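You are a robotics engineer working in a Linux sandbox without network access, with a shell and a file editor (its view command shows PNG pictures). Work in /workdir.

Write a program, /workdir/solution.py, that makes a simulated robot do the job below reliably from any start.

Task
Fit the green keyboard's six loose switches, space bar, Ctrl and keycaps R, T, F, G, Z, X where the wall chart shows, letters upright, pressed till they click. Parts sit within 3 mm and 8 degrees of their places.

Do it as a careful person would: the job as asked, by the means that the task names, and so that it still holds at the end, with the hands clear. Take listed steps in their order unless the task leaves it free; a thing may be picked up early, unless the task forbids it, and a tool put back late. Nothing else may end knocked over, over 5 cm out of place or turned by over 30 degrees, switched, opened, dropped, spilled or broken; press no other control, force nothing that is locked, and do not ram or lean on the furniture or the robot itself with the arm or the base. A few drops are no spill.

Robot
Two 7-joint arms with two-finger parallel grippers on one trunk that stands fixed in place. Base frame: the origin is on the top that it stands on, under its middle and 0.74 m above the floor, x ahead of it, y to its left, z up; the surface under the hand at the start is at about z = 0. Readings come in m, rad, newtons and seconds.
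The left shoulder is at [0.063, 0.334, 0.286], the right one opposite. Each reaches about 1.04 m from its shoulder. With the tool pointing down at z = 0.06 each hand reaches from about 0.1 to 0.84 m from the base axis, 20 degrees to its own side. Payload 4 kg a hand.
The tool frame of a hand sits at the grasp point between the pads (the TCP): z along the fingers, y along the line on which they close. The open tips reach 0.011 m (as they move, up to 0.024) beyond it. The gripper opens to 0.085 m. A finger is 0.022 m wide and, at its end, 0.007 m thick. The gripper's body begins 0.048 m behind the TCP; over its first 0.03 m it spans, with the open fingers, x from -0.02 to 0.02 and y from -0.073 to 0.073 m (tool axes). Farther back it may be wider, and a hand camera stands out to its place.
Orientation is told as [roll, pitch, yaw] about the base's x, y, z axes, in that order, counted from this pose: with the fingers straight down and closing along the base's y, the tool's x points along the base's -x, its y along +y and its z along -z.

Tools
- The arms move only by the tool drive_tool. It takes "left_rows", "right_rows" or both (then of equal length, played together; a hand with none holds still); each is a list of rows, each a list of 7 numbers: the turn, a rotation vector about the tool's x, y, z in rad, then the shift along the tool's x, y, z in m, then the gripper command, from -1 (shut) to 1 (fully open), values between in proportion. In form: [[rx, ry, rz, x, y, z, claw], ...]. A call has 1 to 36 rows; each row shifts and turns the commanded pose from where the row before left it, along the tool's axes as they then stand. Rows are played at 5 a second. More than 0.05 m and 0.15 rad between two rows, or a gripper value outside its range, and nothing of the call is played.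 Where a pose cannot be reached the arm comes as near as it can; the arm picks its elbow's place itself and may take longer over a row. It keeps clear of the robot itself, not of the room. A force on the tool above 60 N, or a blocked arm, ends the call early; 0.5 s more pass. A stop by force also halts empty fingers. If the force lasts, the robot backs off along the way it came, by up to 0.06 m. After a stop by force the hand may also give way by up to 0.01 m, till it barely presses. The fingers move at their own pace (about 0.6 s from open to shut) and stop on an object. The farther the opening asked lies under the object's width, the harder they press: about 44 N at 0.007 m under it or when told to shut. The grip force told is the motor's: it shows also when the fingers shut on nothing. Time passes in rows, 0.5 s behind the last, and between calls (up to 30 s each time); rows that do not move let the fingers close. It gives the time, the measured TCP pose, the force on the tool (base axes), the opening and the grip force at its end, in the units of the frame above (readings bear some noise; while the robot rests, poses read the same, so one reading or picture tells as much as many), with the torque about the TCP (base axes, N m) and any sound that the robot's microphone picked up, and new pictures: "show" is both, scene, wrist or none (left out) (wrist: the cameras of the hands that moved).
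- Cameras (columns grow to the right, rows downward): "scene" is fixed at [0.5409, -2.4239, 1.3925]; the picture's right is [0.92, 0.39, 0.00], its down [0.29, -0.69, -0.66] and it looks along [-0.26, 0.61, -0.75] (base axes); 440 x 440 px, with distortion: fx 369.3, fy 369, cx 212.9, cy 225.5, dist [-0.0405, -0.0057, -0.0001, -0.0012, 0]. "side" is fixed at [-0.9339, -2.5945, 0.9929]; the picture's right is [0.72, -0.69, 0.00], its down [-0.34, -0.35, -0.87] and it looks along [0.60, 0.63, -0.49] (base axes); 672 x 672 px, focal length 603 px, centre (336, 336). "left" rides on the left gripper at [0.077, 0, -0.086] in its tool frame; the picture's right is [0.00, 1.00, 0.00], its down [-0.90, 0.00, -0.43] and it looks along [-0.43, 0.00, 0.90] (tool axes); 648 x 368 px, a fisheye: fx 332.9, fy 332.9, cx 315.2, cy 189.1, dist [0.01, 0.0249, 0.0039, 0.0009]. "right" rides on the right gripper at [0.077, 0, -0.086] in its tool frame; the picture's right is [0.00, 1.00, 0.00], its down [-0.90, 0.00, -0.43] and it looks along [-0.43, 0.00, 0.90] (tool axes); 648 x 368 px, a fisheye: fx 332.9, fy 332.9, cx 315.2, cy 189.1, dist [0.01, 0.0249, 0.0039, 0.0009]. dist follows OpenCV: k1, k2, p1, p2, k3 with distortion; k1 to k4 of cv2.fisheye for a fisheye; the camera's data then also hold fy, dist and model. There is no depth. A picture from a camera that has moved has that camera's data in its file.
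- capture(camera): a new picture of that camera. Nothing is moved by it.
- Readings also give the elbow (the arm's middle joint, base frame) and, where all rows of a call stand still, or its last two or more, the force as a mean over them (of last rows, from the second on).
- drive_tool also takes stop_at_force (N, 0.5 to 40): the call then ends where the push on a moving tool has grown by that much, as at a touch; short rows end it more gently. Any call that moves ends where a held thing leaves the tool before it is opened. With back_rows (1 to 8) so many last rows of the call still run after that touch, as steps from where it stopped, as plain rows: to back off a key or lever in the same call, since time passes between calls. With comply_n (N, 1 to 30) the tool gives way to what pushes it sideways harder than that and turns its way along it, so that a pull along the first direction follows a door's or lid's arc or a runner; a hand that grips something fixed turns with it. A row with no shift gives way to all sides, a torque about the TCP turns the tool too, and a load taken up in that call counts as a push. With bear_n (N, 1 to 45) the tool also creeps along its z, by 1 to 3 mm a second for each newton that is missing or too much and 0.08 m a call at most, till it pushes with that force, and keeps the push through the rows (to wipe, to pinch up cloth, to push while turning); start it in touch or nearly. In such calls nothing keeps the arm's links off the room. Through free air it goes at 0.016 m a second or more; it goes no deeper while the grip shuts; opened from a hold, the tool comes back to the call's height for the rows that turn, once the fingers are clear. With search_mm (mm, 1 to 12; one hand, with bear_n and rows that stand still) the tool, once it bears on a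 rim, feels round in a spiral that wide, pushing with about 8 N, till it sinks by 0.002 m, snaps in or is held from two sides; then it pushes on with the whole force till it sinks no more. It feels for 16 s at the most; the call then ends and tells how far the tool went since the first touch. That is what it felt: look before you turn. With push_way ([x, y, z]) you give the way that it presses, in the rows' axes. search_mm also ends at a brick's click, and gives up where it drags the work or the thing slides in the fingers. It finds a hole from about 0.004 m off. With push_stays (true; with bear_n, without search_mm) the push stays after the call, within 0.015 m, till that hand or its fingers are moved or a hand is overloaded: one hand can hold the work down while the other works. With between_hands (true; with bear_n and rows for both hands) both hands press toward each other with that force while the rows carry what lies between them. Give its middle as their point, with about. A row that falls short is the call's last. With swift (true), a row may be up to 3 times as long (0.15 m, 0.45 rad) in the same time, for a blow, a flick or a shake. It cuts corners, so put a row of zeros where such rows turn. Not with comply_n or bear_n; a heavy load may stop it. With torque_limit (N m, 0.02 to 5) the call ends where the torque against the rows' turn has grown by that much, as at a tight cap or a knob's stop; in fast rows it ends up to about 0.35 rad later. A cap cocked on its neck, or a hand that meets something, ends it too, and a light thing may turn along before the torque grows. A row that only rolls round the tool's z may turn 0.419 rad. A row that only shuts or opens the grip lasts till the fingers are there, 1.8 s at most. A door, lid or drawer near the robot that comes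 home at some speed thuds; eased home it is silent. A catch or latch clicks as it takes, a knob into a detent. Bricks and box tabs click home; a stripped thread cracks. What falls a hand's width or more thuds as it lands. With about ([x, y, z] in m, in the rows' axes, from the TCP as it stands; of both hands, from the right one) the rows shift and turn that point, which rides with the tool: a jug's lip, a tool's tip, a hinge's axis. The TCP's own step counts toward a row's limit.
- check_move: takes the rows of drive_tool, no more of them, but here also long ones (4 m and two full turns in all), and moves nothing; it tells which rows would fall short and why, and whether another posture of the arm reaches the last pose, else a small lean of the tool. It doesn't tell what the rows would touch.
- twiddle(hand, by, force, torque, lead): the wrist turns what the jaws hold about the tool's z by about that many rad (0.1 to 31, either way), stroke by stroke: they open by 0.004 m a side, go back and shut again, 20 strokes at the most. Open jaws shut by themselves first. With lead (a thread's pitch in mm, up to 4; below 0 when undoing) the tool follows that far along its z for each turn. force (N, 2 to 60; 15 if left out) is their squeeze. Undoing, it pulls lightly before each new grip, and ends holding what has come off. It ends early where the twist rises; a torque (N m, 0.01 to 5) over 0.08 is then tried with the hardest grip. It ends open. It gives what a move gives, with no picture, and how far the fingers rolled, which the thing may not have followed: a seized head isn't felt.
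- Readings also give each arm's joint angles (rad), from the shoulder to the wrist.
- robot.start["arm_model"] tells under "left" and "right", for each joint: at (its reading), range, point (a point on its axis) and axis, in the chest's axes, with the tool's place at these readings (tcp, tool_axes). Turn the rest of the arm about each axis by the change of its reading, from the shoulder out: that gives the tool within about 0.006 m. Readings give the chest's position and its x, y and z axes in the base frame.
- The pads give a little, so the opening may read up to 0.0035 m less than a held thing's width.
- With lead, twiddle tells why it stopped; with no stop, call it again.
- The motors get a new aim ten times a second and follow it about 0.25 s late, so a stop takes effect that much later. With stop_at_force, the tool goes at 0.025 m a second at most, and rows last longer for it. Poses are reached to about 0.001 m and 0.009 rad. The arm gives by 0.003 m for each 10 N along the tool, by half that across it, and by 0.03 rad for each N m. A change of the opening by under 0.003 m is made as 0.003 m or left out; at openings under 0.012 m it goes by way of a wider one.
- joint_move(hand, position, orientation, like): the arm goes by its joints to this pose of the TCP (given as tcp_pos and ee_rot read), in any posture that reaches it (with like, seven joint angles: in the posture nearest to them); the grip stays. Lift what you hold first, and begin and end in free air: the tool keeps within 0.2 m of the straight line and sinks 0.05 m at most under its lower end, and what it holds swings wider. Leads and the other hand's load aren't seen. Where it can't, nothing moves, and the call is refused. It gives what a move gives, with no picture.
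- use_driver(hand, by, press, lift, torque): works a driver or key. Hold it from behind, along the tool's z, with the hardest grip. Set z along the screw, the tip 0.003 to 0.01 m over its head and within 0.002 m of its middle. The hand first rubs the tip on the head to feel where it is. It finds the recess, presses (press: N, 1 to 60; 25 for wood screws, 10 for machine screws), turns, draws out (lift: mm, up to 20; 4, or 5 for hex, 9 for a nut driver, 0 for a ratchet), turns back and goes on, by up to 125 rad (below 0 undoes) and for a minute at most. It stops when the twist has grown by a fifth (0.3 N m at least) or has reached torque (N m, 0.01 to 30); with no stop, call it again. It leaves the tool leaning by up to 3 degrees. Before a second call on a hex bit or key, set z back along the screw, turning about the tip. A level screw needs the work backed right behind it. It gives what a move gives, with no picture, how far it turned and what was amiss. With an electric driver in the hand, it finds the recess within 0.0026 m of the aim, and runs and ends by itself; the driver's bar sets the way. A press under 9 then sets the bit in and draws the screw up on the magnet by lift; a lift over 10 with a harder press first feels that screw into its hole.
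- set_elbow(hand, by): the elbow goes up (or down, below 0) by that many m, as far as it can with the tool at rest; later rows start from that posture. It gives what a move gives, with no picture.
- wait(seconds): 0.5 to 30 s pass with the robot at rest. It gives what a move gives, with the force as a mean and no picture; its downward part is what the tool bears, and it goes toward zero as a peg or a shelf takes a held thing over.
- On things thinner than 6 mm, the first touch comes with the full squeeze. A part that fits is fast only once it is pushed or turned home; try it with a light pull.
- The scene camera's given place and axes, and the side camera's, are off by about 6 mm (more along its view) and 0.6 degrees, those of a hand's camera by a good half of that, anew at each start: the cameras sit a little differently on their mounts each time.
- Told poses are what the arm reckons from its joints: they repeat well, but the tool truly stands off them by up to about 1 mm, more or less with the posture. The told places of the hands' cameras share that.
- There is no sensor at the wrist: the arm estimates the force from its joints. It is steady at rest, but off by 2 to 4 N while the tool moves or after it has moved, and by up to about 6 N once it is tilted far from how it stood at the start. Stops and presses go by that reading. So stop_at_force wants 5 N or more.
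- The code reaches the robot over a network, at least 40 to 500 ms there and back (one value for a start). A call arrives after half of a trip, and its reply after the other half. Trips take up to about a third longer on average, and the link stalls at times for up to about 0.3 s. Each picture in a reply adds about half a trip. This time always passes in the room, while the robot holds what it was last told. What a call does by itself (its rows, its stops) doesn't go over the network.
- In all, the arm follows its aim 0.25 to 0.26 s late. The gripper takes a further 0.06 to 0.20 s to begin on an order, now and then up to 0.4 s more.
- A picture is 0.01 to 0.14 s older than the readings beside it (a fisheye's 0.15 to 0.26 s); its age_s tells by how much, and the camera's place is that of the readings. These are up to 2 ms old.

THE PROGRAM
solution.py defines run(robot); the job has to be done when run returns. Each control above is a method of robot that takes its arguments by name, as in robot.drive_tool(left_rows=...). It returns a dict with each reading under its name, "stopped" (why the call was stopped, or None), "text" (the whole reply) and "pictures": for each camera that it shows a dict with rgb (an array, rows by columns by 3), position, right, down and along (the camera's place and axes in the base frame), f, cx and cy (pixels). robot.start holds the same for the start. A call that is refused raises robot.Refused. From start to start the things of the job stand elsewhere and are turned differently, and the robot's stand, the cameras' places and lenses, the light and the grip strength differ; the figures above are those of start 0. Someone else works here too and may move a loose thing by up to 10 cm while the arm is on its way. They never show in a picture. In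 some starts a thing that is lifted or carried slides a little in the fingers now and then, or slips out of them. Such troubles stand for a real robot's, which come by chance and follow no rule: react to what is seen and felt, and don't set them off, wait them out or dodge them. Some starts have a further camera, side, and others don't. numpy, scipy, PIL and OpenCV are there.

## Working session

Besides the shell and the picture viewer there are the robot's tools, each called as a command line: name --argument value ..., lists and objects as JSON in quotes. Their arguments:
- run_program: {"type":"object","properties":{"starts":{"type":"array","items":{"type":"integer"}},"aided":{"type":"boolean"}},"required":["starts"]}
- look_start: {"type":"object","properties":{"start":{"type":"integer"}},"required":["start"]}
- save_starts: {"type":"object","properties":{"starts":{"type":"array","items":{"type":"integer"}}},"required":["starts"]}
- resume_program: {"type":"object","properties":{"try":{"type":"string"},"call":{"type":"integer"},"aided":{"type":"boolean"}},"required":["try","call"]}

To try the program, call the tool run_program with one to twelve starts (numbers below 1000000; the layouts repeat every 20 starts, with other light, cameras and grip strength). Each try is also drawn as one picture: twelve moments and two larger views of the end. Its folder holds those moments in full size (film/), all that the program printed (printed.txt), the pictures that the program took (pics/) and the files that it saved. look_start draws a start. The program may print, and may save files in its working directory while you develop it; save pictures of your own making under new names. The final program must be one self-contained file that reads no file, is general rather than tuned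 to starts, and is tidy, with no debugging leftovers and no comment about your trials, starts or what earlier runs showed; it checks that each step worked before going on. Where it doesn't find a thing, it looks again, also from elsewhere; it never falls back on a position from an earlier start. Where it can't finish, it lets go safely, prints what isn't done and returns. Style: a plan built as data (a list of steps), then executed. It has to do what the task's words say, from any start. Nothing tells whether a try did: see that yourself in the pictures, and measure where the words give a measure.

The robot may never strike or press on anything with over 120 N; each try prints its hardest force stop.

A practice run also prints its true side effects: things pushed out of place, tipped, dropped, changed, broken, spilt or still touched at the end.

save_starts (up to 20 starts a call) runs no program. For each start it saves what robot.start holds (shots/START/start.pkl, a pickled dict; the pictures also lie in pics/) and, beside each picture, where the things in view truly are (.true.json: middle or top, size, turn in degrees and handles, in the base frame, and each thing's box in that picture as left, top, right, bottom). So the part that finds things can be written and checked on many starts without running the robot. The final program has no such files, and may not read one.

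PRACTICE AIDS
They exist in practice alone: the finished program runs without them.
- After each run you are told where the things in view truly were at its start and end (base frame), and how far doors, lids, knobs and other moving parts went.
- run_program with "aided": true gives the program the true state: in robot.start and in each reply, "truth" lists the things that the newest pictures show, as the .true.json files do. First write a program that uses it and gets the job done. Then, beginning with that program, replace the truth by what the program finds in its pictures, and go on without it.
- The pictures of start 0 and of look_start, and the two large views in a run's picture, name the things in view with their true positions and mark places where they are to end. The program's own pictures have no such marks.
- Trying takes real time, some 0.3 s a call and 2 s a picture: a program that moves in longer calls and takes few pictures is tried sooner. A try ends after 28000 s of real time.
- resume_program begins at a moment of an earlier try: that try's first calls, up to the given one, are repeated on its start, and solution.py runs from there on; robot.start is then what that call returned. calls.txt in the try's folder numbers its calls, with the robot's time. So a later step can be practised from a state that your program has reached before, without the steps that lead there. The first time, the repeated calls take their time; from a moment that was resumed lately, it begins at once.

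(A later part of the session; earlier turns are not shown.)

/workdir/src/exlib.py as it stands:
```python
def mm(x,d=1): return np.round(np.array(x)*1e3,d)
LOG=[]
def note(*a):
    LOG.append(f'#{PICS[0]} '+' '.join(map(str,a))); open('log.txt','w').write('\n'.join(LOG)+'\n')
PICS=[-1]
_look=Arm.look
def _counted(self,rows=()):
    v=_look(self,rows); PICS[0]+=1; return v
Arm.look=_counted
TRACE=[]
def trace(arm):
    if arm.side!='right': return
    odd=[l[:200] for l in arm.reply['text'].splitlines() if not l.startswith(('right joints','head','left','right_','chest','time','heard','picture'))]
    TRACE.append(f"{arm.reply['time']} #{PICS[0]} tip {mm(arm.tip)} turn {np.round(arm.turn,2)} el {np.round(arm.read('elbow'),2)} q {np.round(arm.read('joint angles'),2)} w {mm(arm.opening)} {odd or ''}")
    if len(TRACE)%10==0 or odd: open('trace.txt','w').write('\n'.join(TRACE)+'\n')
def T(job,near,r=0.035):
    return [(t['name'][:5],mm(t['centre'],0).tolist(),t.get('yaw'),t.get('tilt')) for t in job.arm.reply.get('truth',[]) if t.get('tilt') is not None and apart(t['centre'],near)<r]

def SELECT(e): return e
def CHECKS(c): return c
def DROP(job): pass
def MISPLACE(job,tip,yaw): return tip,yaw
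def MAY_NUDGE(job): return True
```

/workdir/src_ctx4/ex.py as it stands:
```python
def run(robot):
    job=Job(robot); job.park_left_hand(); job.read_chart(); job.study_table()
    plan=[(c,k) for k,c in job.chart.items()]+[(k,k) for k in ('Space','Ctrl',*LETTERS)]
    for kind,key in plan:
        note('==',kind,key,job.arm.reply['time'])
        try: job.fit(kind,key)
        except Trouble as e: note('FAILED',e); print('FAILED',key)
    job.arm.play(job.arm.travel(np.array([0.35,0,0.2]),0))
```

```bash
cd /workdir && wc -l src/*.py solution.py && cat mk.sh && cat src/a_core.py
```

```text
   300 src/a_core.py
   237 src/b_keyboard.py
   332 src/c_parts.py
    55 src/d_chart.py
   157 src/e_grasps.py
     1 src/ex.py
    39 src/ex_drop.py
    23 src/exlib.py
   684 src/f_job.py
    54 src/g_plan.py
  1881 solution.py
  3763 total
if [ "$1" = final ]; then cat src/[a-h]_*.py | grep -v '# dbg$' > solution.py
else cat src/[a-h]_*.py src/exlib.py src/${1:-ex}.py > solution.py; fi
python -c "import solution"
"""Fit the loose switches and keycaps to the keyboard as the wall chart shows.

The right hand does the work and its camera does the measuring; the left hand is
parked.  Lengths are in metres and angles in radians, in the robot's base frame.
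"""
from contextlib import suppress
from dataclasses import dataclass, field, replace
from itertools import cycle, product
from typing import Callable

import cv2
import numpy as np
from scipy import ndimage
from scipy.optimize import least_squares
from scipy.spatial.transform import Rotation

MM = 0.001
UP = np.array([0.0, 0.0, 1.0])
DOWN = np.diag([-1.0, 1.0, -1.0])
TIP = 24 * MM                                # fingertips beyond the TCP, jaws nearly shut
WRIST = 0.334                                # from the wrist to the fingertips
SHOULDER = np.array([0.063, -0.334, 0.286])  # the right one
OPEN_PLACE = np.array([0.42, -0.18, 0.1])    # where the right hand can turn every way
SAFE_HEIGHT = 50 * MM                        # of the fingertips; whatever they hold clears the keycaps
CAMERA_MOUNT = np.array([0.077, 0.0, -0.086])
CAMERA_AXES = Rotation.from_rotvec([0, -0.4445, 0]).as_matrix() @ np.array(
    [[0.0, -1.0, 0.0], [1.0, 0.0, 0.0], [0.0, 0.0, 1.0]])


class Trouble(Exception):
    """A step did not work out."""


def spin(yaw):
    c, s = np.cos(yaw), np.sin(yaw)
    return np.array([[c, -s, 0.0], [s, c, 0.0], [0.0, 0.0, 1.0]])


def attitude(yaw=0.0, pitch=0.0, roll=0.0):
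    """Tool axes for an orientation as the robot tells it."""
    return Rotation.from_euler("xyz", [roll, pitch, yaw]).as_matrix() @ DOWN


def full_turn(turn):
    """[yaw, lean, roll] of a turn that may be given as a yaw alone."""
    return np.array([turn, 0.0, 0.0] if np.isscalar(turn) else turn, float)


def wrap(angle, period=2 * np.pi):
    return (angle + period / 2) % period - period / 2


def at_height(point, z):
    return np.array([point[0], point[1], z])


def apart(a, b):
    """Distance of two points as seen from above."""
    return float(np.hypot(a[0] - b[0], a[1] - b[1]))


def bearing(point):
    """Direction of a point from the right shoulder."""
    return float(np.arctan2(*(point - SHOULDER)[1::-1]))


def wrist_allows(point, yaw):
    """Whether the right wrist has that yaw in its range at a point."""
    return -5.7 < yaw - bearing(point) < -0.3


def within_reach(tip, turn):
    """Whether the right arm can fold and twist far enough for a pose."""
    turn = full_turn(turn)
    wrist = tip - WRIST * attitude(*turn)[:, 2]
    return np.linalg.norm(wrist - SHOULDER) > 0.258 and wrist_allows(wrist, turn[0])


# ---------------------------------------------------------------- pictures

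class View:
    """A picture of a hand's fisheye camera, with the camera's pose."""

    GRIPPER = np.array([[262, 208], [364, 208], [398, 262], [470, 300], [535, 368],
                        [90, 368], [155, 300], [228, 262]], np.int32)

    def __init__(self, picture, mount_error=np.zeros(6)):
        self.picture = picture
        self.rgb = picture["rgb"].astype(np.float32)
        axes = np.column_stack([picture["right"], picture["down"], picture["along"]])
        self.told_axes = Rotation.from_matrix(axes).as_matrix()
        self.told_place = np.array(picture["position"])
        self.tool_axes = self.told_axes @ CAMERA_AXES.T
        self.tcp = self.told_place - self.tool_axes @ CAMERA_MOUNT
        self.tip = self.tcp + TIP * self.tool_axes[:, 2]
        self.yaw = np.arctan2(-self.tool_axes[0, 1], self.tool_axes[1, 1])
        self.free = np.zeros(self.rgb.shape[:2], np.uint8)
        self.free[3:-3, 3:-3] = 1
        cv2.fillPoly(self.free, [self.GRIPPER], 0)
        self.correct(mount_error)

    def correct(self, mount_error):
        self.axes = self.told_axes @ Rotation.from_rotvec(mount_error[3:]).as_matrix()
        self.place = self.told_place + self.told_axes @ mount_error[:3]
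        return self

    def project(self, points):
        pic, k = self.picture, self.picture["dist"]
        local = (points - self.place) @ self.axes
        radius = np.hypot(local[..., 0], local[..., 1]) + 1e-12
        angle = np.arctan2(radius, local[..., 2])
        a2 = angle * angle
        scale = angle * (1 + a2 * (k[0] + a2 * (k[1] + a2 * (k[2] + a2 * k[3])))) / radius
        return np.stack([pic["f"] * local[..., 0] * scale + pic["cx"],
                         pic["fy"] * local[..., 1] * scale + pic["cy"]], -1)

    def on_level(self, point, z):
        """The point at height z that is seen in line with the given one."""
        ray = point - self.place
        return self.place + ray * (z - self.place[2]) / ray[2]

    def sample(self, points):
        """Colours at a 2-D array of points."""
        pixels = self.project(points).astype(np.float32)
        return np.maximum(cv2.remap(self.rgb, pixels, None, cv2.INTER_CUBIC), 0)

    def shows(self, points):
        """Which points lie in the picture and clear of the gripper."""
        pixels = np.rint(self.project(points)).astype(int)
        rows, columns = self.free.shape
        return self.free[np.clip(pixels[..., 1], 0, rows - 1),
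                         np.clip(pixels[..., 0], 0, columns - 1)] > 0


def patch(centre, yaw, half_width, half_height, step):
    """Grid of points on a level plane; the yaw's direction is up in it."""
    across, along = (np.arange(-round(h / step), round(h / step) + 1) * step
                     for h in (half_width, half_height))
    axes = spin(yaw)
    return centre - across[None, :, None] * axes[:, 1] - along[:, None, None] * axes[:, 0]


# ---------------------------------------------------------------- motion

class Arm:
    """Moves one hand's fingertips to absolute poses: a point and [yaw, lean, roll]."""

    def __init__(self, robot, side):
        self.robot, self.side = robot, side
        self.mount_error = np.zeros(6)
        self.claw, self.turn = 1.0, np.zeros(3)
        self.heard = ""
        self.reply = robot.start
        self.offset, self.looks = np.zeros(3), 0      # from the told TCP to the camera's idea of it
        self.resync()

    def read(self, name):
        return np.array(self.reply[f"{self.side}_{name}"])

    @property
    def axes(self):
        return attitude(*self.read("ee_rot")[::-1])

    @property
    def tip(self):
        """Where the fingertips are, in the frame of the camera's told poses."""
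        return self.read("tcp_pos") + self.offset + TIP * self.axes[:, 2]

    @property
    def opening(self):
        return float(self.read("opening"))

    def resync(self):
        """Take the measured pose as the commanded one."""
        self.aim, self.trim = self.tip, np.zeros(3)
        self.turn = self.turn + wrap(self.read("ee_rot")[::-1] - self.turn)

    def row(self, start, end):
        before, after = attitude(*start[3:]), attitude(*end[3:])
        turn = Rotation.from_matrix(before.T @ after).as_rotvec()
        shift = before.T @ (end[:3] - start[:3] - TIP * (after - before)[:, 2])
        return [*map(float, turn), *map(float, shift), self.claw]

    def rows(self, tip, turn=None, step=0.04):
        """Rows that take the fingertips along a straight line; a turn may be a yaw alone."""
        start = np.array([*self.aim, *self.turn])
        self.aim, self.turn = tip + self.trim, self.turn if turn is None else full_turn(turn)
        way = np.array([*self.aim, *self.turn]) - start
        count = int(np.ceil(max(np.linalg.norm(way[:3]) / step, np.linalg.norm(way[3:]) / 0.13, 1e-6)))
        return [self.row(start + way * k / count, start + way * (k + 1) / count) for k in range(count)]

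    def call(self, control, **arguments):
        try:
            self.reply = control(**arguments)
        except self.robot.Refused as refusal:
            self.resync()
            raise Trouble(f"a move was refused: {refusal}") from None
        self.heard += " ".join(line for line in self.reply["text"].splitlines() if line.startswith("heard"))
        trace(self)  # dbg
        if self.reply["stopped"] or "out of reach" in self.reply["text"]:
            self.resync()
            raise Trouble(f"the {self.side} arm stopped: {self.reply['stopped'] or 'a pose is out of its reach'}")

    def play(self, rows, rest=1, **options):
        rows = rows + [[0.0] * 6 + [self.claw]] * rest
        for first in range(0, len(rows), 36):
            self.call(self.robot.drive_tool, **{self.side + "_rows": rows[first:first + 36]},
                      **(options if first + 36 >= len(rows) else {}))

    def move(self, tip, turn=None, step=0.04, rest=1):
        self.play(self.rows(tip, turn, step), rest)

    def set_jaws(self, width):
        """Ask for an opening; the next rows carry the order."""
        self.claw = float(np.clip(width / 0.0425 - 1, -1, 1))

    def jaws(self, width, rest=3):
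        self.set_jaws(width)
        self.play([], rest)

    def settle(self, tip, turn=None, tolerance=0.25 * MM, tries=4):
        """Move to a point in free air and take out what the joints' friction leaves."""
        self.move(tip, turn, step=0.01)
        for _ in range(tries):
            error = tip - self.tip
            if np.linalg.norm(error) < tolerance:
                break
            self.trim = np.clip(self.trim + 0.7 * error, -1.5 * MM, 1.5 * MM)
            self.move(tip)

    def lower_to(self, tip):
        """Creep down to a point without overshooting it; tells whether it is reached."""
        self.move(tip + 0.6 * MM * UP, step=1.5 * MM)
        for _ in range(5):
            short = self.tip[2] - tip[2]
            if short < 0.15 * MM:
                break
            self.move(self.aim - self.trim - min(short, 0.5 * MM) * UP)
        return self.tip[2] < tip[2] + 0.7 * MM

    def feel_down(self, lowest):
        """From rest in free air, go down in small steps until the fingertips stop following."""
        lag = self.tip[2] - self.aim[2]
        for _ in range(20):
            if self.tip[2] < lowest + 0.4 * MM:
                break
            self.move(self.aim - self.trim - min(self.tip[2] - lowest, 1.8 * MM) * UP)
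            if self.tip[2] - self.aim[2] > lag + 1.6 * MM:
                return self.move(at_height(self.aim - self.trim, self.tip[2] - lag - self.trim[2] + 0.3 * MM))

    def squeeze(self):
        """Shut the jaws in small steps until they hold something; tells whether they do."""
        for width in np.arange(self.opening - 3.5 * MM, 5 * MM, -3.5 * MM):
            self.jaws(width, 2)
            if self.grips():
                self.jaws(self.opening - 3 * MM, 2)
                break
        return self.grips()

    def grips(self):
        """Whether the jaws are kept open by something between them."""
        return self.read("grip_force") > 8 and self.opening > (self.claw + 1) * 0.0425 + 0.8 * MM

    def travel(self, tip, turn, height=SAFE_HEIGHT):
        """Rows that go up, across at a safe height and down; round about, if the straight way is out of reach."""
        self.trim = np.zeros(3)
        rows = self.rows(at_height(self.aim, height), step=0.015) if self.aim[2] < height - MM else []
        over, turn = at_height(tip, max(height, tip[2])), full_turn(turn)
        way = np.linspace([*self.aim, *self.turn], [*over, *turn], 12)
        reached = [within_reach(pose[:3], pose[3:]) for pose in way]
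        if reached[0] and reached[-1] and not all(reached):
            note('  detour', mm(self.aim), mm(over), self.turn.round(2), turn.round(2))  # dbg
            rows += self.rows(at_height(self.aim, max(self.aim[2], SAFE_HEIGHT)), step=0.015)
            for step in (self.turn, self.turn[0], turn[0], turn):
                rows += self.rows(OPEN_PLACE, step, 0.03)
            rows += self.rows(at_height(over, max(over[2], SAFE_HEIGHT)), step=0.03)
        rows += self.rows(over, turn, 0.03)
        return rows + (self.rows(tip, step=0.015) if tip[2] < height else [])

    def look(self, rows=()):
        """Play rows that end in free air, and take a picture."""
        self.play(list(rows), 2, show="wrist")
        view = View(self.reply["pictures"][self.side], self.mount_error)
        self.looks += 1
        change = (view.tcp - self.read("tcp_pos") - self.offset) / self.looks
        self.offset, self.aim = self.offset + change, self.aim + change
        twist = wrap(self.read("ee_rot")[::-1] - self.turn)
        if np.linalg.norm(twist) > 0.012:
            note('off turn', twist.round(3))  # dbg
            self.turn = self.turn + 0.6 * twist
        if np.linalg.norm(self.aim - self.tip) > 2 * MM:
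            self.aim, self.trim = self.tip, np.zeros(3)
        return view

    def keep_elbow_up(self):
        if self.read("elbow")[2] < 0.43:
            note('elbow', self.read("elbow"))  # dbg
            self.move(at_height(self.aim, max(self.aim[2], SAFE_HEIGHT + 0.02)), step=0.015)
            self.call(self.robot.set_elbow, hand=self.side, by=0.15)
            note('elbow', self.read("elbow"), mm(self.aim - self.tip))  # dbg
```

```bash
cd /workdir && cat src/g_plan.py src/exlib.py src/ex_drop.py src/ex.py 2>/dev/null; ls; ls src
```

```text
# ---------------------------------------------------------------- the plan

PATIENCE = 5000                              # seconds, after which no step is tried a second time


@dataclass(eq=False)
class Step:
    name: str
    action: Callable
    arguments: tuple = ()
    tries: int = 3


def execute(job, plan):
    """Take the steps in turn, each until it works or its tries are used up; gives those left undone."""
    undone = []
    for step in plan:
        for attempt in range(step.tries):
            try:
                step.action(job, *step.arguments)
                break
            except (Trouble, ValueError, cv2.error) as trouble:
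                note('TROUBLE', trouble, mm(job.arm.tip), '' if isinstance(trouble, Trouble) else __import__('traceback').format_exc())  # dbg
                print(f"{step.name}: {str(trouble).split(';')[0]}")
                with suppress(Trouble):
                    job.free_hand()
            if attempt + 1 == step.tries or job.arm.reply["time"] > PATIENCE:
                undone.append(step)
                break
    return undone


def run(robot):
    job = Job(robot)
    preparation = [Step("park the left hand", Job.park_left_hand),
                   Step("read the wall chart", Job.read_chart),
                   Step("study the table", Job.study_table, tries=4)]
    undone = execute(job, preparation)
    if job.chart and preparation[-1] not in undone:
        errands = [Errand(colour, key) for key, colour in job.chart.items()]
        errands += [Errand(key, key) for key in ("Space", "Ctrl", *LETTERS)]
        errands = SELECT(errands)  # dbg
        fitting = [Step(f"fit the {errand}", Job.fit, (errand,), tries=8) for errand in errands]
        undone = execute(job, fitting)
        checks = [Step(f"check the {errand}", Job.check, (errand,), tries=2)
                  for errand, step in zip(errands, fitting) if step not in undone]
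        checks = CHECKS(checks)  # dbg
        undone += execute(job, checks)
    else:
        undone.append(Step("fit the parts", Job.fit))
    undone += execute(job, [Step("move the hand clear", Job.withdraw)])
    print("Not done: " + "; ".join(step.name for step in undone) if undone else "All parts are fitted.")
def mm(x,d=1): return np.round(np.array(x)*1e3,d)
LOG=[]
def note(*a):
    LOG.append(f'#{PICS[0]} '+' '.join(map(str,a))); open('log.txt','w').write('\n'.join(LOG)+'\n')
PICS=[-1]
_look=Arm.look
def _counted(self,rows=()):
    v=_look(self,rows); PICS[0]+=1; return v
Arm.look=_counted
TRACE=[]
def trace(arm):
    if arm.side!='right': return
    odd=[l[:200] for l in arm.reply['text'].splitlines() if not l.startswith(('right joints','head','left','right_','chest','time','heard','picture'))]
    TRACE.append(f"{arm.reply['time']} #{PICS[0]} tip {mm(arm.tip)} turn {np.round(arm.turn,2)} el {np.round(arm.read('elbow'),2)} q {np.round(arm.read('joint angles'),2)} w {mm(arm.opening)} {odd or ''}")
    if len(TRACE)%10==0 or odd: open('trace.txt','w').write('\n'.join(TRACE)+'\n')
def T(job,near,r=0.035):
    return [(t['name'][:5],mm(t['centre'],0).tolist(),t.get('yaw'),t.get('tilt')) for t in job.arm.reply.get('truth',[]) if t.get('tilt') is not None and apart(t['centre'],near)<r]

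def SELECT(e): return e
def CHECKS(c): return c
def DROP(job): pass
def MISPLACE(job,tip,yaw): return tip,yaw
def MAY_NUDGE(job): return True
PATIENCE=1300
RNG=[None]
def rng(job):
    if RNG[0] is None: RNG[0]=np.random.default_rng(int(abs(job.arm.mount_error[0])*1e9))
    return RNG[0]
def SELECT(e):
    return e
_exec=execute
def execute(job,plan):
    if plan and plan[0].action is Job.fit:
        r=rng(job); sw=[plan[i] for i in sorted(r.choice(6,2,replace=False))]; le=[plan[8+i] for i in sorted(r.choice(6,4,replace=False))]
        green=plan[6+r.integers(2)]
        for s in sw+[green]+le[2:]: s.arguments[0].drop=True
        for s,n in zip(le[:2],(False,True)): s.arguments[0].misplace=True; s.arguments[0].nudge=n
        out=[]
        for s in le[:2]+[sw[0],le[2],green,sw[1],le[3]]:
            if job.arm.reply['time']<1150:
                s.tries=5; out+=_exec(job,[s])
        return out
    return _exec(job,plan)
def CHECKS(c): return []
def DROP(job):
    e=job.errand; arm=job.arm
    if getattr(e,'drop',False):
        e.drop=False; r=rng(job); f=r.uniform(0.1,1.0)
        tip=job.keyboard.key(e.key,job.carry_height(e.key)); turn=job.keyboard.yaw+wrap(-job.hold.yaw+np.pi-0.5)-np.pi+0.5
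        if e.kind=='Space': turn=arm.turn[0]+wrap(turn-arm.turn[0],np.pi)
        rows=arm.travel(at_height(arm.aim+(tip-arm.aim)*f,tip[2]),arm.turn[0]+(turn-arm.turn[0])*f,tip[2])
        arm.set_jaws(arm.opening+6*MM)
        for row in rows[-1:]: row[6]=arm.claw
        arm.play(rows,2); note('DROPPED',round(f,2),mm(arm.tip))
        raise Trouble('dropped')
def MISPLACE(job,tip,yaw):
    e=job.errand
    if getattr(e,'misplace',False):
        e.misplace=False; r=rng(job); a=r.uniform(0,6.28); d=r.uniform(1.5,2.5)*MM; t=r.uniform(-0.11,0.11)
        tip=tip+d*spin(a)[:,0]; yaw+=t; job.arm.move(job.arm.aim,yaw); note('MISPLACED',mm(d*spin(a)[:,0]),round(np.degrees(t),1))
    return tip,yaw
def MAY_NUDGE(job): return getattr(job.errand,'nudge',True) or job.errand.tries>0
PATIENCE=2000
base.py
cal0.npy
chk.py
dev.py
ex.py
exlib.py
ik.py
mk.sh
mos.py
pics
runs
shots
solution.py
src
src_ctx3
src_ctx4
start0
t1.py
t2.py
t3.py
t4.py
t5.py
t6.py
t7.py
t8.py
v
vis.py
a_core.py
b_keyboard.py
c_parts.py
d_chart.py
e_grasps.py
ex.py
ex_drop.py
exlib.py
f_job.py
g_plan.py
```

```bash
cd /workdir && sed -n 1,350p src/f_job.py
```

```text
# ---------------------------------------------------------------- the job

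CHART_POSES = ((0.44, 0.06, 0.39), (0.44, -0.06, 0.42), (0.44, 0.18, 0.36), (0.36, 0.06, 0.44))
TABLE_PLACES = ((0.41, -0.2), (0.25, -0.2))  # of the fingertips, to see the table to the right of the keyboard
SURVEYS = ((*TABLE_PLACES, (0.25, 0.17), (0.41, 0.17)),
           ((0.45, 0.08), (0.33, 0.22), (0.2, 0.1), (0.33, 0.0), (0.21, -0.12), (0.34, -0.22), (0.47, -0.12)))
SURVEY_HEIGHT = 0.16
EMPTY_SOCKETS = np.array([0, -0.09, 0])      # their middle, in the keyboard's frame
# Over the empty sockets: the fingertips' place, and their yaw.
CALIBRATION_POSES = (((0.04, -0.03, 0.08), 0), ((0, 0, 0.03), 0.5), ((0, 0, 0.03), -0.8),
                     ((0, 0, 0.03), -2.0), ((0, 0, 0.03), -3.0))
OVERHEAD = np.array([55 * MM, 0, 0])         # from a point to the fingertips, with the camera above the point
# Where the shut fingers press, in mm from a key's middle, to stay off its neighbours.
PRESS_ASIDE = {"Home": (0, 1), "R": (2, 0), "T": (2, 0), "F": (-2, 0), "G": (-2, 0), "Z": (-2, 0), "X": (0, -2)}
TAPS = 16
ROLLS = 8


def face_of(kind):
    return "switch" if kind in COLOURS else kind


@dataclass
class Hold:
    """A part in the jaws: its pose relative to the hand."""
    kind: str
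    top: np.ndarray
    yaw: float


@dataclass(eq=False)
class Errand:
    """A part that is to go onto a key, and how far it has come."""
    kind: str
    key: str
    tries: int = 0
    presses: int = 0
    lifted: bool = False
    placed: bool = False
    place: np.ndarray = None                 # where it was last known to be, once touched
    before: list = field(default_factory=list)        # views of its way, from before it was carried
    left: list = field(default_factory=list)          # places that it was taken from or sought at in vain
    quarters: list = field(default_factory=list)      # turns of the hand that it has been grasped with

    def __str__(self):
        return f"{self.kind} switch on {self.key}" if self.kind in COLOURS else f"{self.key} keycap"


class Job:
    def __init__(self, robot):
        self.robot, self.arm = robot, Arm(robot, "right")
        self.keyboard = Keyboard()
        self.chart, self.tints = {}, None
        self.loose, self.trays = [], []      # parts that stand upright on the table or in a tray; the trays
        self.errand = None
        self.taken_at = None                 # the grasp with which the jaws took what they hold
        self.hold = None
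        self.surveys = cycle(SURVEYS)

    # ------------------------------------------------------------ getting ready

    def park_left_hand(self):
        left = Arm(self.robot, "left")
        left.set_jaws(0)
        yaw = 1.0 + 0.4 * left.read("joint angles")[6]
        left.play(left.rows(np.array([0.3, left.tip[1], 0.33])) + left.rows(np.array([0.2, 0.6, 0.33]), yaw))

    def read_chart(self):
        self.arm.set_jaws(0)
        for place in CHART_POSES:
            self.chart = read_chart(self.arm.look(self.arm.rows(np.array(place), (0, -1.4, 0))), self.keyboard.sockets)
            if self.chart:
                return
        raise Trouble("the wall chart is not made out")

    def survey(self, places):
        self.arm.set_jaws(0)
        return [self.arm.look(self.arm.travel(at_height(place, SURVEY_HEIGHT), 0, SURVEY_HEIGHT)) for place in places]

    def find_keyboard(self, views):
        """Find the keyboard in some views, then look at it from above; gives that view."""
        arm, keyboard = self.arm, self.keyboard
        _, centre, yaw = keyboard.match(views, np.array([0.3, 0.05, 0]), 0.25, np.arange(-0.6, 0.61, 0.06))
        view = arm.look(arm.travel(centre + spin(yaw) @ [0.03, 0, 0.13], yaw))
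        score, centre, yaw = keyboard.match([view], centre, 0.05, yaw + np.arange(-5, 6) * 0.02)
        note('kb', score, mm(centre), yaw)  # dbg
        if score < 0.12:
            raise Trouble("the keyboard is not found")
        keyboard.centre, keyboard.yaw = centre, yaw
        return view

    def study_table(self):
        """Find the keyboard, calibrate the camera on it, and note the loose parts and their trays."""
        arm, keyboard = self.arm, self.keyboard
        overview = self.survey(next(self.surveys))
        self.tints = table_tints(overview)
        views = [self.find_keyboard(overview)]
        views += [arm.look(arm.rows(keyboard.to_base(EMPTY_SOCKETS + place), keyboard.yaw + yaw))
                  for place, yaw in CALIBRATION_POSES]
        if keyboard.match(views[-3:], keyboard.centre, 10 * MM, [keyboard.yaw])[0] < 0.1:
            raise Trouble("the keyboard is no longer where it was")
        plate = keyboard.to_base(EMPTY_SOCKETS + 9 * MM * UP)
        arm.play(arm.travel(plate, keyboard.yaw, plate[2] + 0.02))
        height = self.touch(at_height(plate, PLATE))
        if abs(height - PLATE) > 1.9 * MM:
            raise Trouble("the keyboard's plate is not felt where it was seen")
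        keyboard.centre = at_height(keyboard.centre, height)
        arm.mount_error = calibrate(views, keyboard)
        note('cal', mm(arm.mount_error), mm(keyboard.centre, 2), keyboard.yaw); np.save('cal.npy', [*arm.mount_error, *keyboard.centre, keyboard.yaw])  # dbg
        self.note_parts([view.correct(arm.mount_error) for view in overview])
        for part, view in product(self.loose, overview):
            known = any(apart(part.top, tray.top) < 0.06 for tray in self.trays)
            if not known and part.kind not in ("Space", "Ctrl") and view.shows(part.top):
                self.note_tray(view, part.top)
        note('trays', [mm(t.top, 0) for t in self.trays])  # dbg

    # ------------------------------------------------------------ finding parts

    def note_parts(self, views):
        seen = []
        for view in views:
            seen += spot_small_parts(view, 14 * MM, lambda point: not self.keyboard.covers(point), self.tints)
            seen += spot_green_parts(view, KEYCAP.height, self.keyboard, self.tints)
        self.loose = []
        for part in sorted(seen, key=lambda part: -part.score):
            if all(apart(part.top, other.top) > 9 * MM for other in self.loose):
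                self.loose.append(part)
        note('loose', ' '.join(part.kind for part in self.loose))  # dbg

    def note_tray(self, view, point):
        tray = find_tray(view, point)
        if tray:
            self.trays = [tray] + [other for other in self.trays if apart(other.top, tray.top) > 0.11]
        return tray

    def look_down_on(self, point, facing=0.0, lowest=SAFE_HEIGHT):
        """A close view with the camera above a point."""
        self.arm.set_jaws(9 * MM)
        for height, yaw in product(lowest + np.array([0, 0.03, 0.07, 0.13]), facing - np.array([0, 0.6, 1.2])):
            tip = at_height(point + spin(yaw) @ OVERHEAD, height)
            if within_reach(tip, yaw) and tip[0] > 0.17:
                return self.arm.look(self.arm.travel(tip, yaw, height))
        raise Trouble("the camera cannot be brought over the part")

    def look_at(self, part):
        """The space bar only fits into a close view when it lies about crosswise in it."""
        facing = wrap(part.yaw + 1, np.pi) - 1
        return self.look_down_on(part.top, facing if part.kind == "Space" and facing < -0.7 else 0.0)

    def recognise(self, view, part, reach, within=0.6):
        """The same part in another view, or None."""
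        if part.kind == "Space":
            found = fit_outline(view, part, greenness, (reach, 2 * MM, 1.5 * MM))
        else:
            found = identify(view, part.top, [face_of(part.kind)], reach, part.yaw, within)
        return found if is_sure(found) else None

    def find(self, kind):
        """Look closely at a loose part of a kind, searching the table anew if need be; gives it and the view."""
        near = 0 * UP if self.errand.place is None else self.errand.place
        for attempt in range(3):
            if attempt:
                self.note_parts(self.survey(next(self.surveys)))
            alike = [part for part in self.loose if face_of(part.kind) == face_of(kind)]
            for guess in sorted(alike, key=lambda part: (part.kind != kind, apart(part.top, near))):
                view = self.look_at(guess)
                part = self.recognise(view, guess, 5 * MM)
                note(' seen', guess.kind, part and (part.kind, round(part.score, 2)))  # dbg
                self.loose = [other for other in self.loose if other is not guess] + [part] * bool(part)
                if part and part.kind == kind:
                    return part, view
        raise Trouble(f"no loose {kind} is to be seen")

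    def surroundings(self, view, point):
        """Boxes for what is under and near a point, and the yaw of the tray or keyboard there."""
        tray = None if self.keyboard.covers(point) else self.note_tray(view, point)
        near = spot_small_parts(view, 14 * MM, lambda other: 9 * MM < apart(other, point) < 0.06
                                and not self.keyboard.covers(other), self.tints)
        near += [part for part in self.loose if part.kind in ("Space", "Ctrl") and 9 * MM < apart(part.top, point)]
        boxes = [box for other in near for box in part_box(other)] + [Box(0 * UP, 0, (9, 9))]
        boxes += [box for other in self.trays if apart(other.top, point) < 0.11 for box in tray_boxes(other)]
        if self.keyboard.covers(point, 0.04):
            boxes += keyboard_boxes(self.keyboard, point)
        return boxes, (tray or self.keyboard).yaw

    def bare_spot(self, kind, near, suits):
        """A place on the table with room for a part and the fingers around it."""
        views = self.survey(TABLE_PLACES)
        self.errand.before += views
        points = patch(np.array([0.32, -0.18, 0]), 0, 0.27, 0.19, 2 * MM)
        radii = np.array([72, 66] if kind == "Space" else [60, 40]) * MM
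        for picky, radius in product((True, False), radii):
            for spot in sorted(bare_spots(views, points, radius, self.tints), key=lambda spot: apart(spot, near)):
                if apart(spot, SHOULDER) > 0.28 and (suits(spot) or not picky):
                    return spot
        raise Trouble("there is no bare place on the table")

    # ------------------------------------------------------------ picking up

    def grasp_yaws(self, part):
        """Yaws of the hand that suit both the part and its key, with costs; one that was tried costs more."""
        quarters = {"Space": (-1, 1, -3), "Ctrl": (-1, -2, 0, -3)}.get(part.kind, (0, -1, -2, -3))
        key, yaws = self.keyboard.key(self.errand.key), []
        for quarter in quarters:
            turn = quarter * np.pi / 2
            if wrist_allows(key, self.keyboard.yaw + turn) or part.kind == "Space":
                cost = 1.5 * len(yaws) + 2.5 * self.errand.quarters.count(quarter % 4)
                yaws += [(yaw, cost) for yaw in wrap(part.yaw + turn) - np.array([0, 2 * np.pi])
                         if wrist_allows(part.top, yaw)]
        if not yaws:
            raise Trouble(f"the wrist cannot turn to the {part.kind}")
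        return sorted(yaws, key=lambda option: option[1])[:3]

    def touch(self, top):
        """Feel for the height of a top with the fingertips."""
        self.arm.move(top + 2.5 * MM * UP, step=0.01, rest=0)
        self.arm.move(top - 2.5 * MM * UP, step=2 * MM)
        return self.arm.tip[2]

    def note_way(self, part, view):
        """Look along the way that a part is going to be carried, to know it should the part fall."""
        errand = self.errand
        if not errand.left or apart(part.top, errand.left[0]) > 0.03:
            end = self.keyboard.to_base(np.array([-0.055, KEYS[errand.key][1], 0]))
            count = int(np.ceil(np.linalg.norm((end - part.top)[:2] / [0.11, 0.2])))
            errand.left = [part.top]
            errand.before = [view] + [self.look_down_on(point, lowest=0.09)
                                      for point in np.linspace(end, part.top, count, endpoint=False)]

    def pick_up(self):
        arm, kind = self.arm, self.errand.kind
        part, view = self.find(kind)
        if not within_reach(part.top, bearing(part.top) - np.pi):
            self.fetch(part, view)
            part, view = self.find(kind)
        self.note_way(part, view)
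        boxes, square = self.surroundings(view, part.top)
        part.top = view.on_level(part.top, ground(part.top, boxes) + SHAPES[kind].height)
        if kind in COLOURS:
            part.yaw = square + wrap(part.yaw - square, np.pi / 2)
        poses = plan_grasp(part, self.grasp_yaws(part), boxes, square)
        yaw = poses[0].turn[0] - part.yaw
        self.errand.quarters.append(round(yaw / (np.pi / 2)) % 4)
        view = arm.look(arm.travel(part.top + 30 * MM * UP, poses[0].turn[0]))
        again = self.recognise(view, part, 3 * MM) if kind != "Space" else part
        if not again:
            raise Trouble(f"the {kind} is no longer where it was")
        height = self.touch(again.top)
        if abs(height - part.top[2]) > 1.9 * MM:
            note(' felt', mm(height - part.top[2]))  # dbg
            raise Trouble(f"the {kind} is not felt where it was seen")
        shift = (view.on_level(again.top, height) if kind != "Space" else at_height(part.top, height)) - part.top
        note(' pick', kind, 'seen-shift', mm(shift), 'turn', np.degrees(poses[0].turn - [part.yaw, 0, 0]).round(), 'clear', mm([pose.clearance(boxes) for pose in poses]))  # dbg
        poses = [replace(pose, tip=pose.tip + shift, top=pose.top + shift) for pose in poses]
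        self.take_over(part)
        self.close_on(poses)
        self.hold = Hold(kind, arm.axes.T @ (poses[-1].top - arm.tip), -yaw)
        arm.move(poses[-1].tip + 8 * MM * UP, step=4 * MM, rest=0)

    def take_over(self, part):
        """From here on the part may be moved."""
        self.loose = [other for other in self.loose if other is not part]
        self.errand.place = part.top

    def close_on(self, poses):
        """Go in through the poses of a grasp and squeeze; checks that the part is between the jaws."""
        arm, entry, grasp = self.arm, poses[0], poses[-1]
        start = entry.tip - (entry.top[2] - entry.tip[2] + 3 * MM) * attitude(*entry.turn)[:, 2]
        arm.move(start + 2 * MM * UP, rest=0)
        arm.set_jaws(entry.opening)
        arm.move(start + 2 * MM * UP, entry.turn, rest=2)
        arm.settle(start)
        clear = arm.lower_to(entry.tip)
        note('  in', mm(arm.axes.T @ (arm.tip - entry.tip)), arm.read("contact_force")[2])  # dbg
        if clear:
            arm.jaws(entry.opening - 3 * MM, 2)
        if clear and grasp is not entry:
            arm.move(at_height(grasp.tip, entry.tip[2]), [grasp.turn[0], *entry.turn[1:]], step=MM, rest=0)
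            arm.move(at_height(grasp.tip, entry.tip[2]), grasp.turn, rest=0)
            self.errand.place = grasp.top
            clear = arm.lower_to(grasp.tip)
            note('  in2', mm(arm.axes.T @ (arm.tip - grasp.tip)), arm.read("contact_force")[2], mm(arm.opening))  # dbg
        if not clear:
            raise Trouble("something is in the fingers' way")
        arm.jaws(grasp.width - 3 * MM, 3)
        note('  shut', mm(arm.axes.T @ (arm.tip - grasp.tip)), mm(arm.opening), arm.read("grip_force"))  # dbg
        if abs(arm.opening - grasp.width) > 1.5 * MM or not arm.grips():
            raise Trouble("the jaws did not close on the part")
        self.taken_at, self.errand.lifted = grasp, True
        self.errand.left.append(grasp.top)

    # ------------------------------------------------------------ moving parts about on the table

    def grab(self, grasp, height=SAFE_HEIGHT):
        """Take hold of something whose place and width are only roughly known, and lift it a little."""
        arm = self.arm
        arm.set_jaws(grasp.opening)
        above = at_height(grasp.tip, max(grasp.tip[2], grasp.top[2]) + 10 * MM)
        arm.play(arm.travel(above, grasp.turn, max(height, above[2])), 0)
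        arm.settle(above, tolerance=0.6 * MM)
        arm.feel_down(grasp.tip[2])
        held = arm.squeeze()
        note('  grab', mm(arm.tip - grasp.tip), np.degrees(grasp.turn).round(), mm(grasp.opening), mm(arm.opening), held)  # dbg
        if not held:
            raise Trouble("the jaws closed on nothing")
        self.taken_at, self.errand.lifted = replace(grasp, tip=arm.tip), True
        arm.move(arm.aim + 6 * MM * UP, step=4 * MM, rest=0)

    def set_down(self, tip, turn, height=SAFE_HEIGHT):
        """Let what the jaws hold down until it rests; `tip` is as low as the fingertips may go."""
        arm = self.arm
        above = at_height(tip, min(height, tip[2] + 16 * MM))
        arm.play(arm.travel(above, turn, height), 0)
        arm.settle(above, tolerance=MM)
        arm.feel_down(tip[2])
        note('  down', mm(arm.tip - tip), arm.grips())  # dbg
        self.let_go(5 * MM)

    def let_go(self, spare=4 * MM):
        self.errand.place, self.taken_at = self.arm.tip, None
        self.arm.jaws(self.arm.opening + spare)
        self.arm.move(self.arm.aim + 12 * MM * UP, step=5 * MM, rest=0)

    def fetch(self, part, view):
        """Move a part from near the shoulder, where the hand has to lean, to where it can come straight down."""
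        errand = self.errand
        grasp = plan_fetch(part, 0.1 + 0.1 * errand.tries)
        lead = grasp.tip - at_height(part.top, 0)
        errand.before, errand.left = [view], [part.top]
        spot = self.bare_spot(part.kind, part.top, lambda spot: within_reach(spot + lead, grasp.turn))
        note(' fetch', mm(part.top), np.degrees(grasp.turn).round(), mm(spot))  # dbg
        self.take_over(part)
        self.grab(grasp)
        self.set_down(spot + lead, grasp.turn, grasp.tip[2] + 16 * MM)
        self.loose.append(replace(part, top=at_height(spot, part.top[2])))

    def is_upright(self, view, part):
        """Whether a recognised part is the right way up, for those that look much the same in a mirror.

        A bevel does not show in the hand's shadow, hence the second view.
        """
        if part.kind not in ("T", "X", "Ctrl", "Space") or not self.errand.lifted or shows_bevel(view, part):
            return True
        view = self.look_down_on(part.top, view.yaw - 1.5)
        part = self.recognise(view, part, 3 * MM)
        return bool(part) and shows_bevel(view, part)

    def stand_up(self, spot):
```

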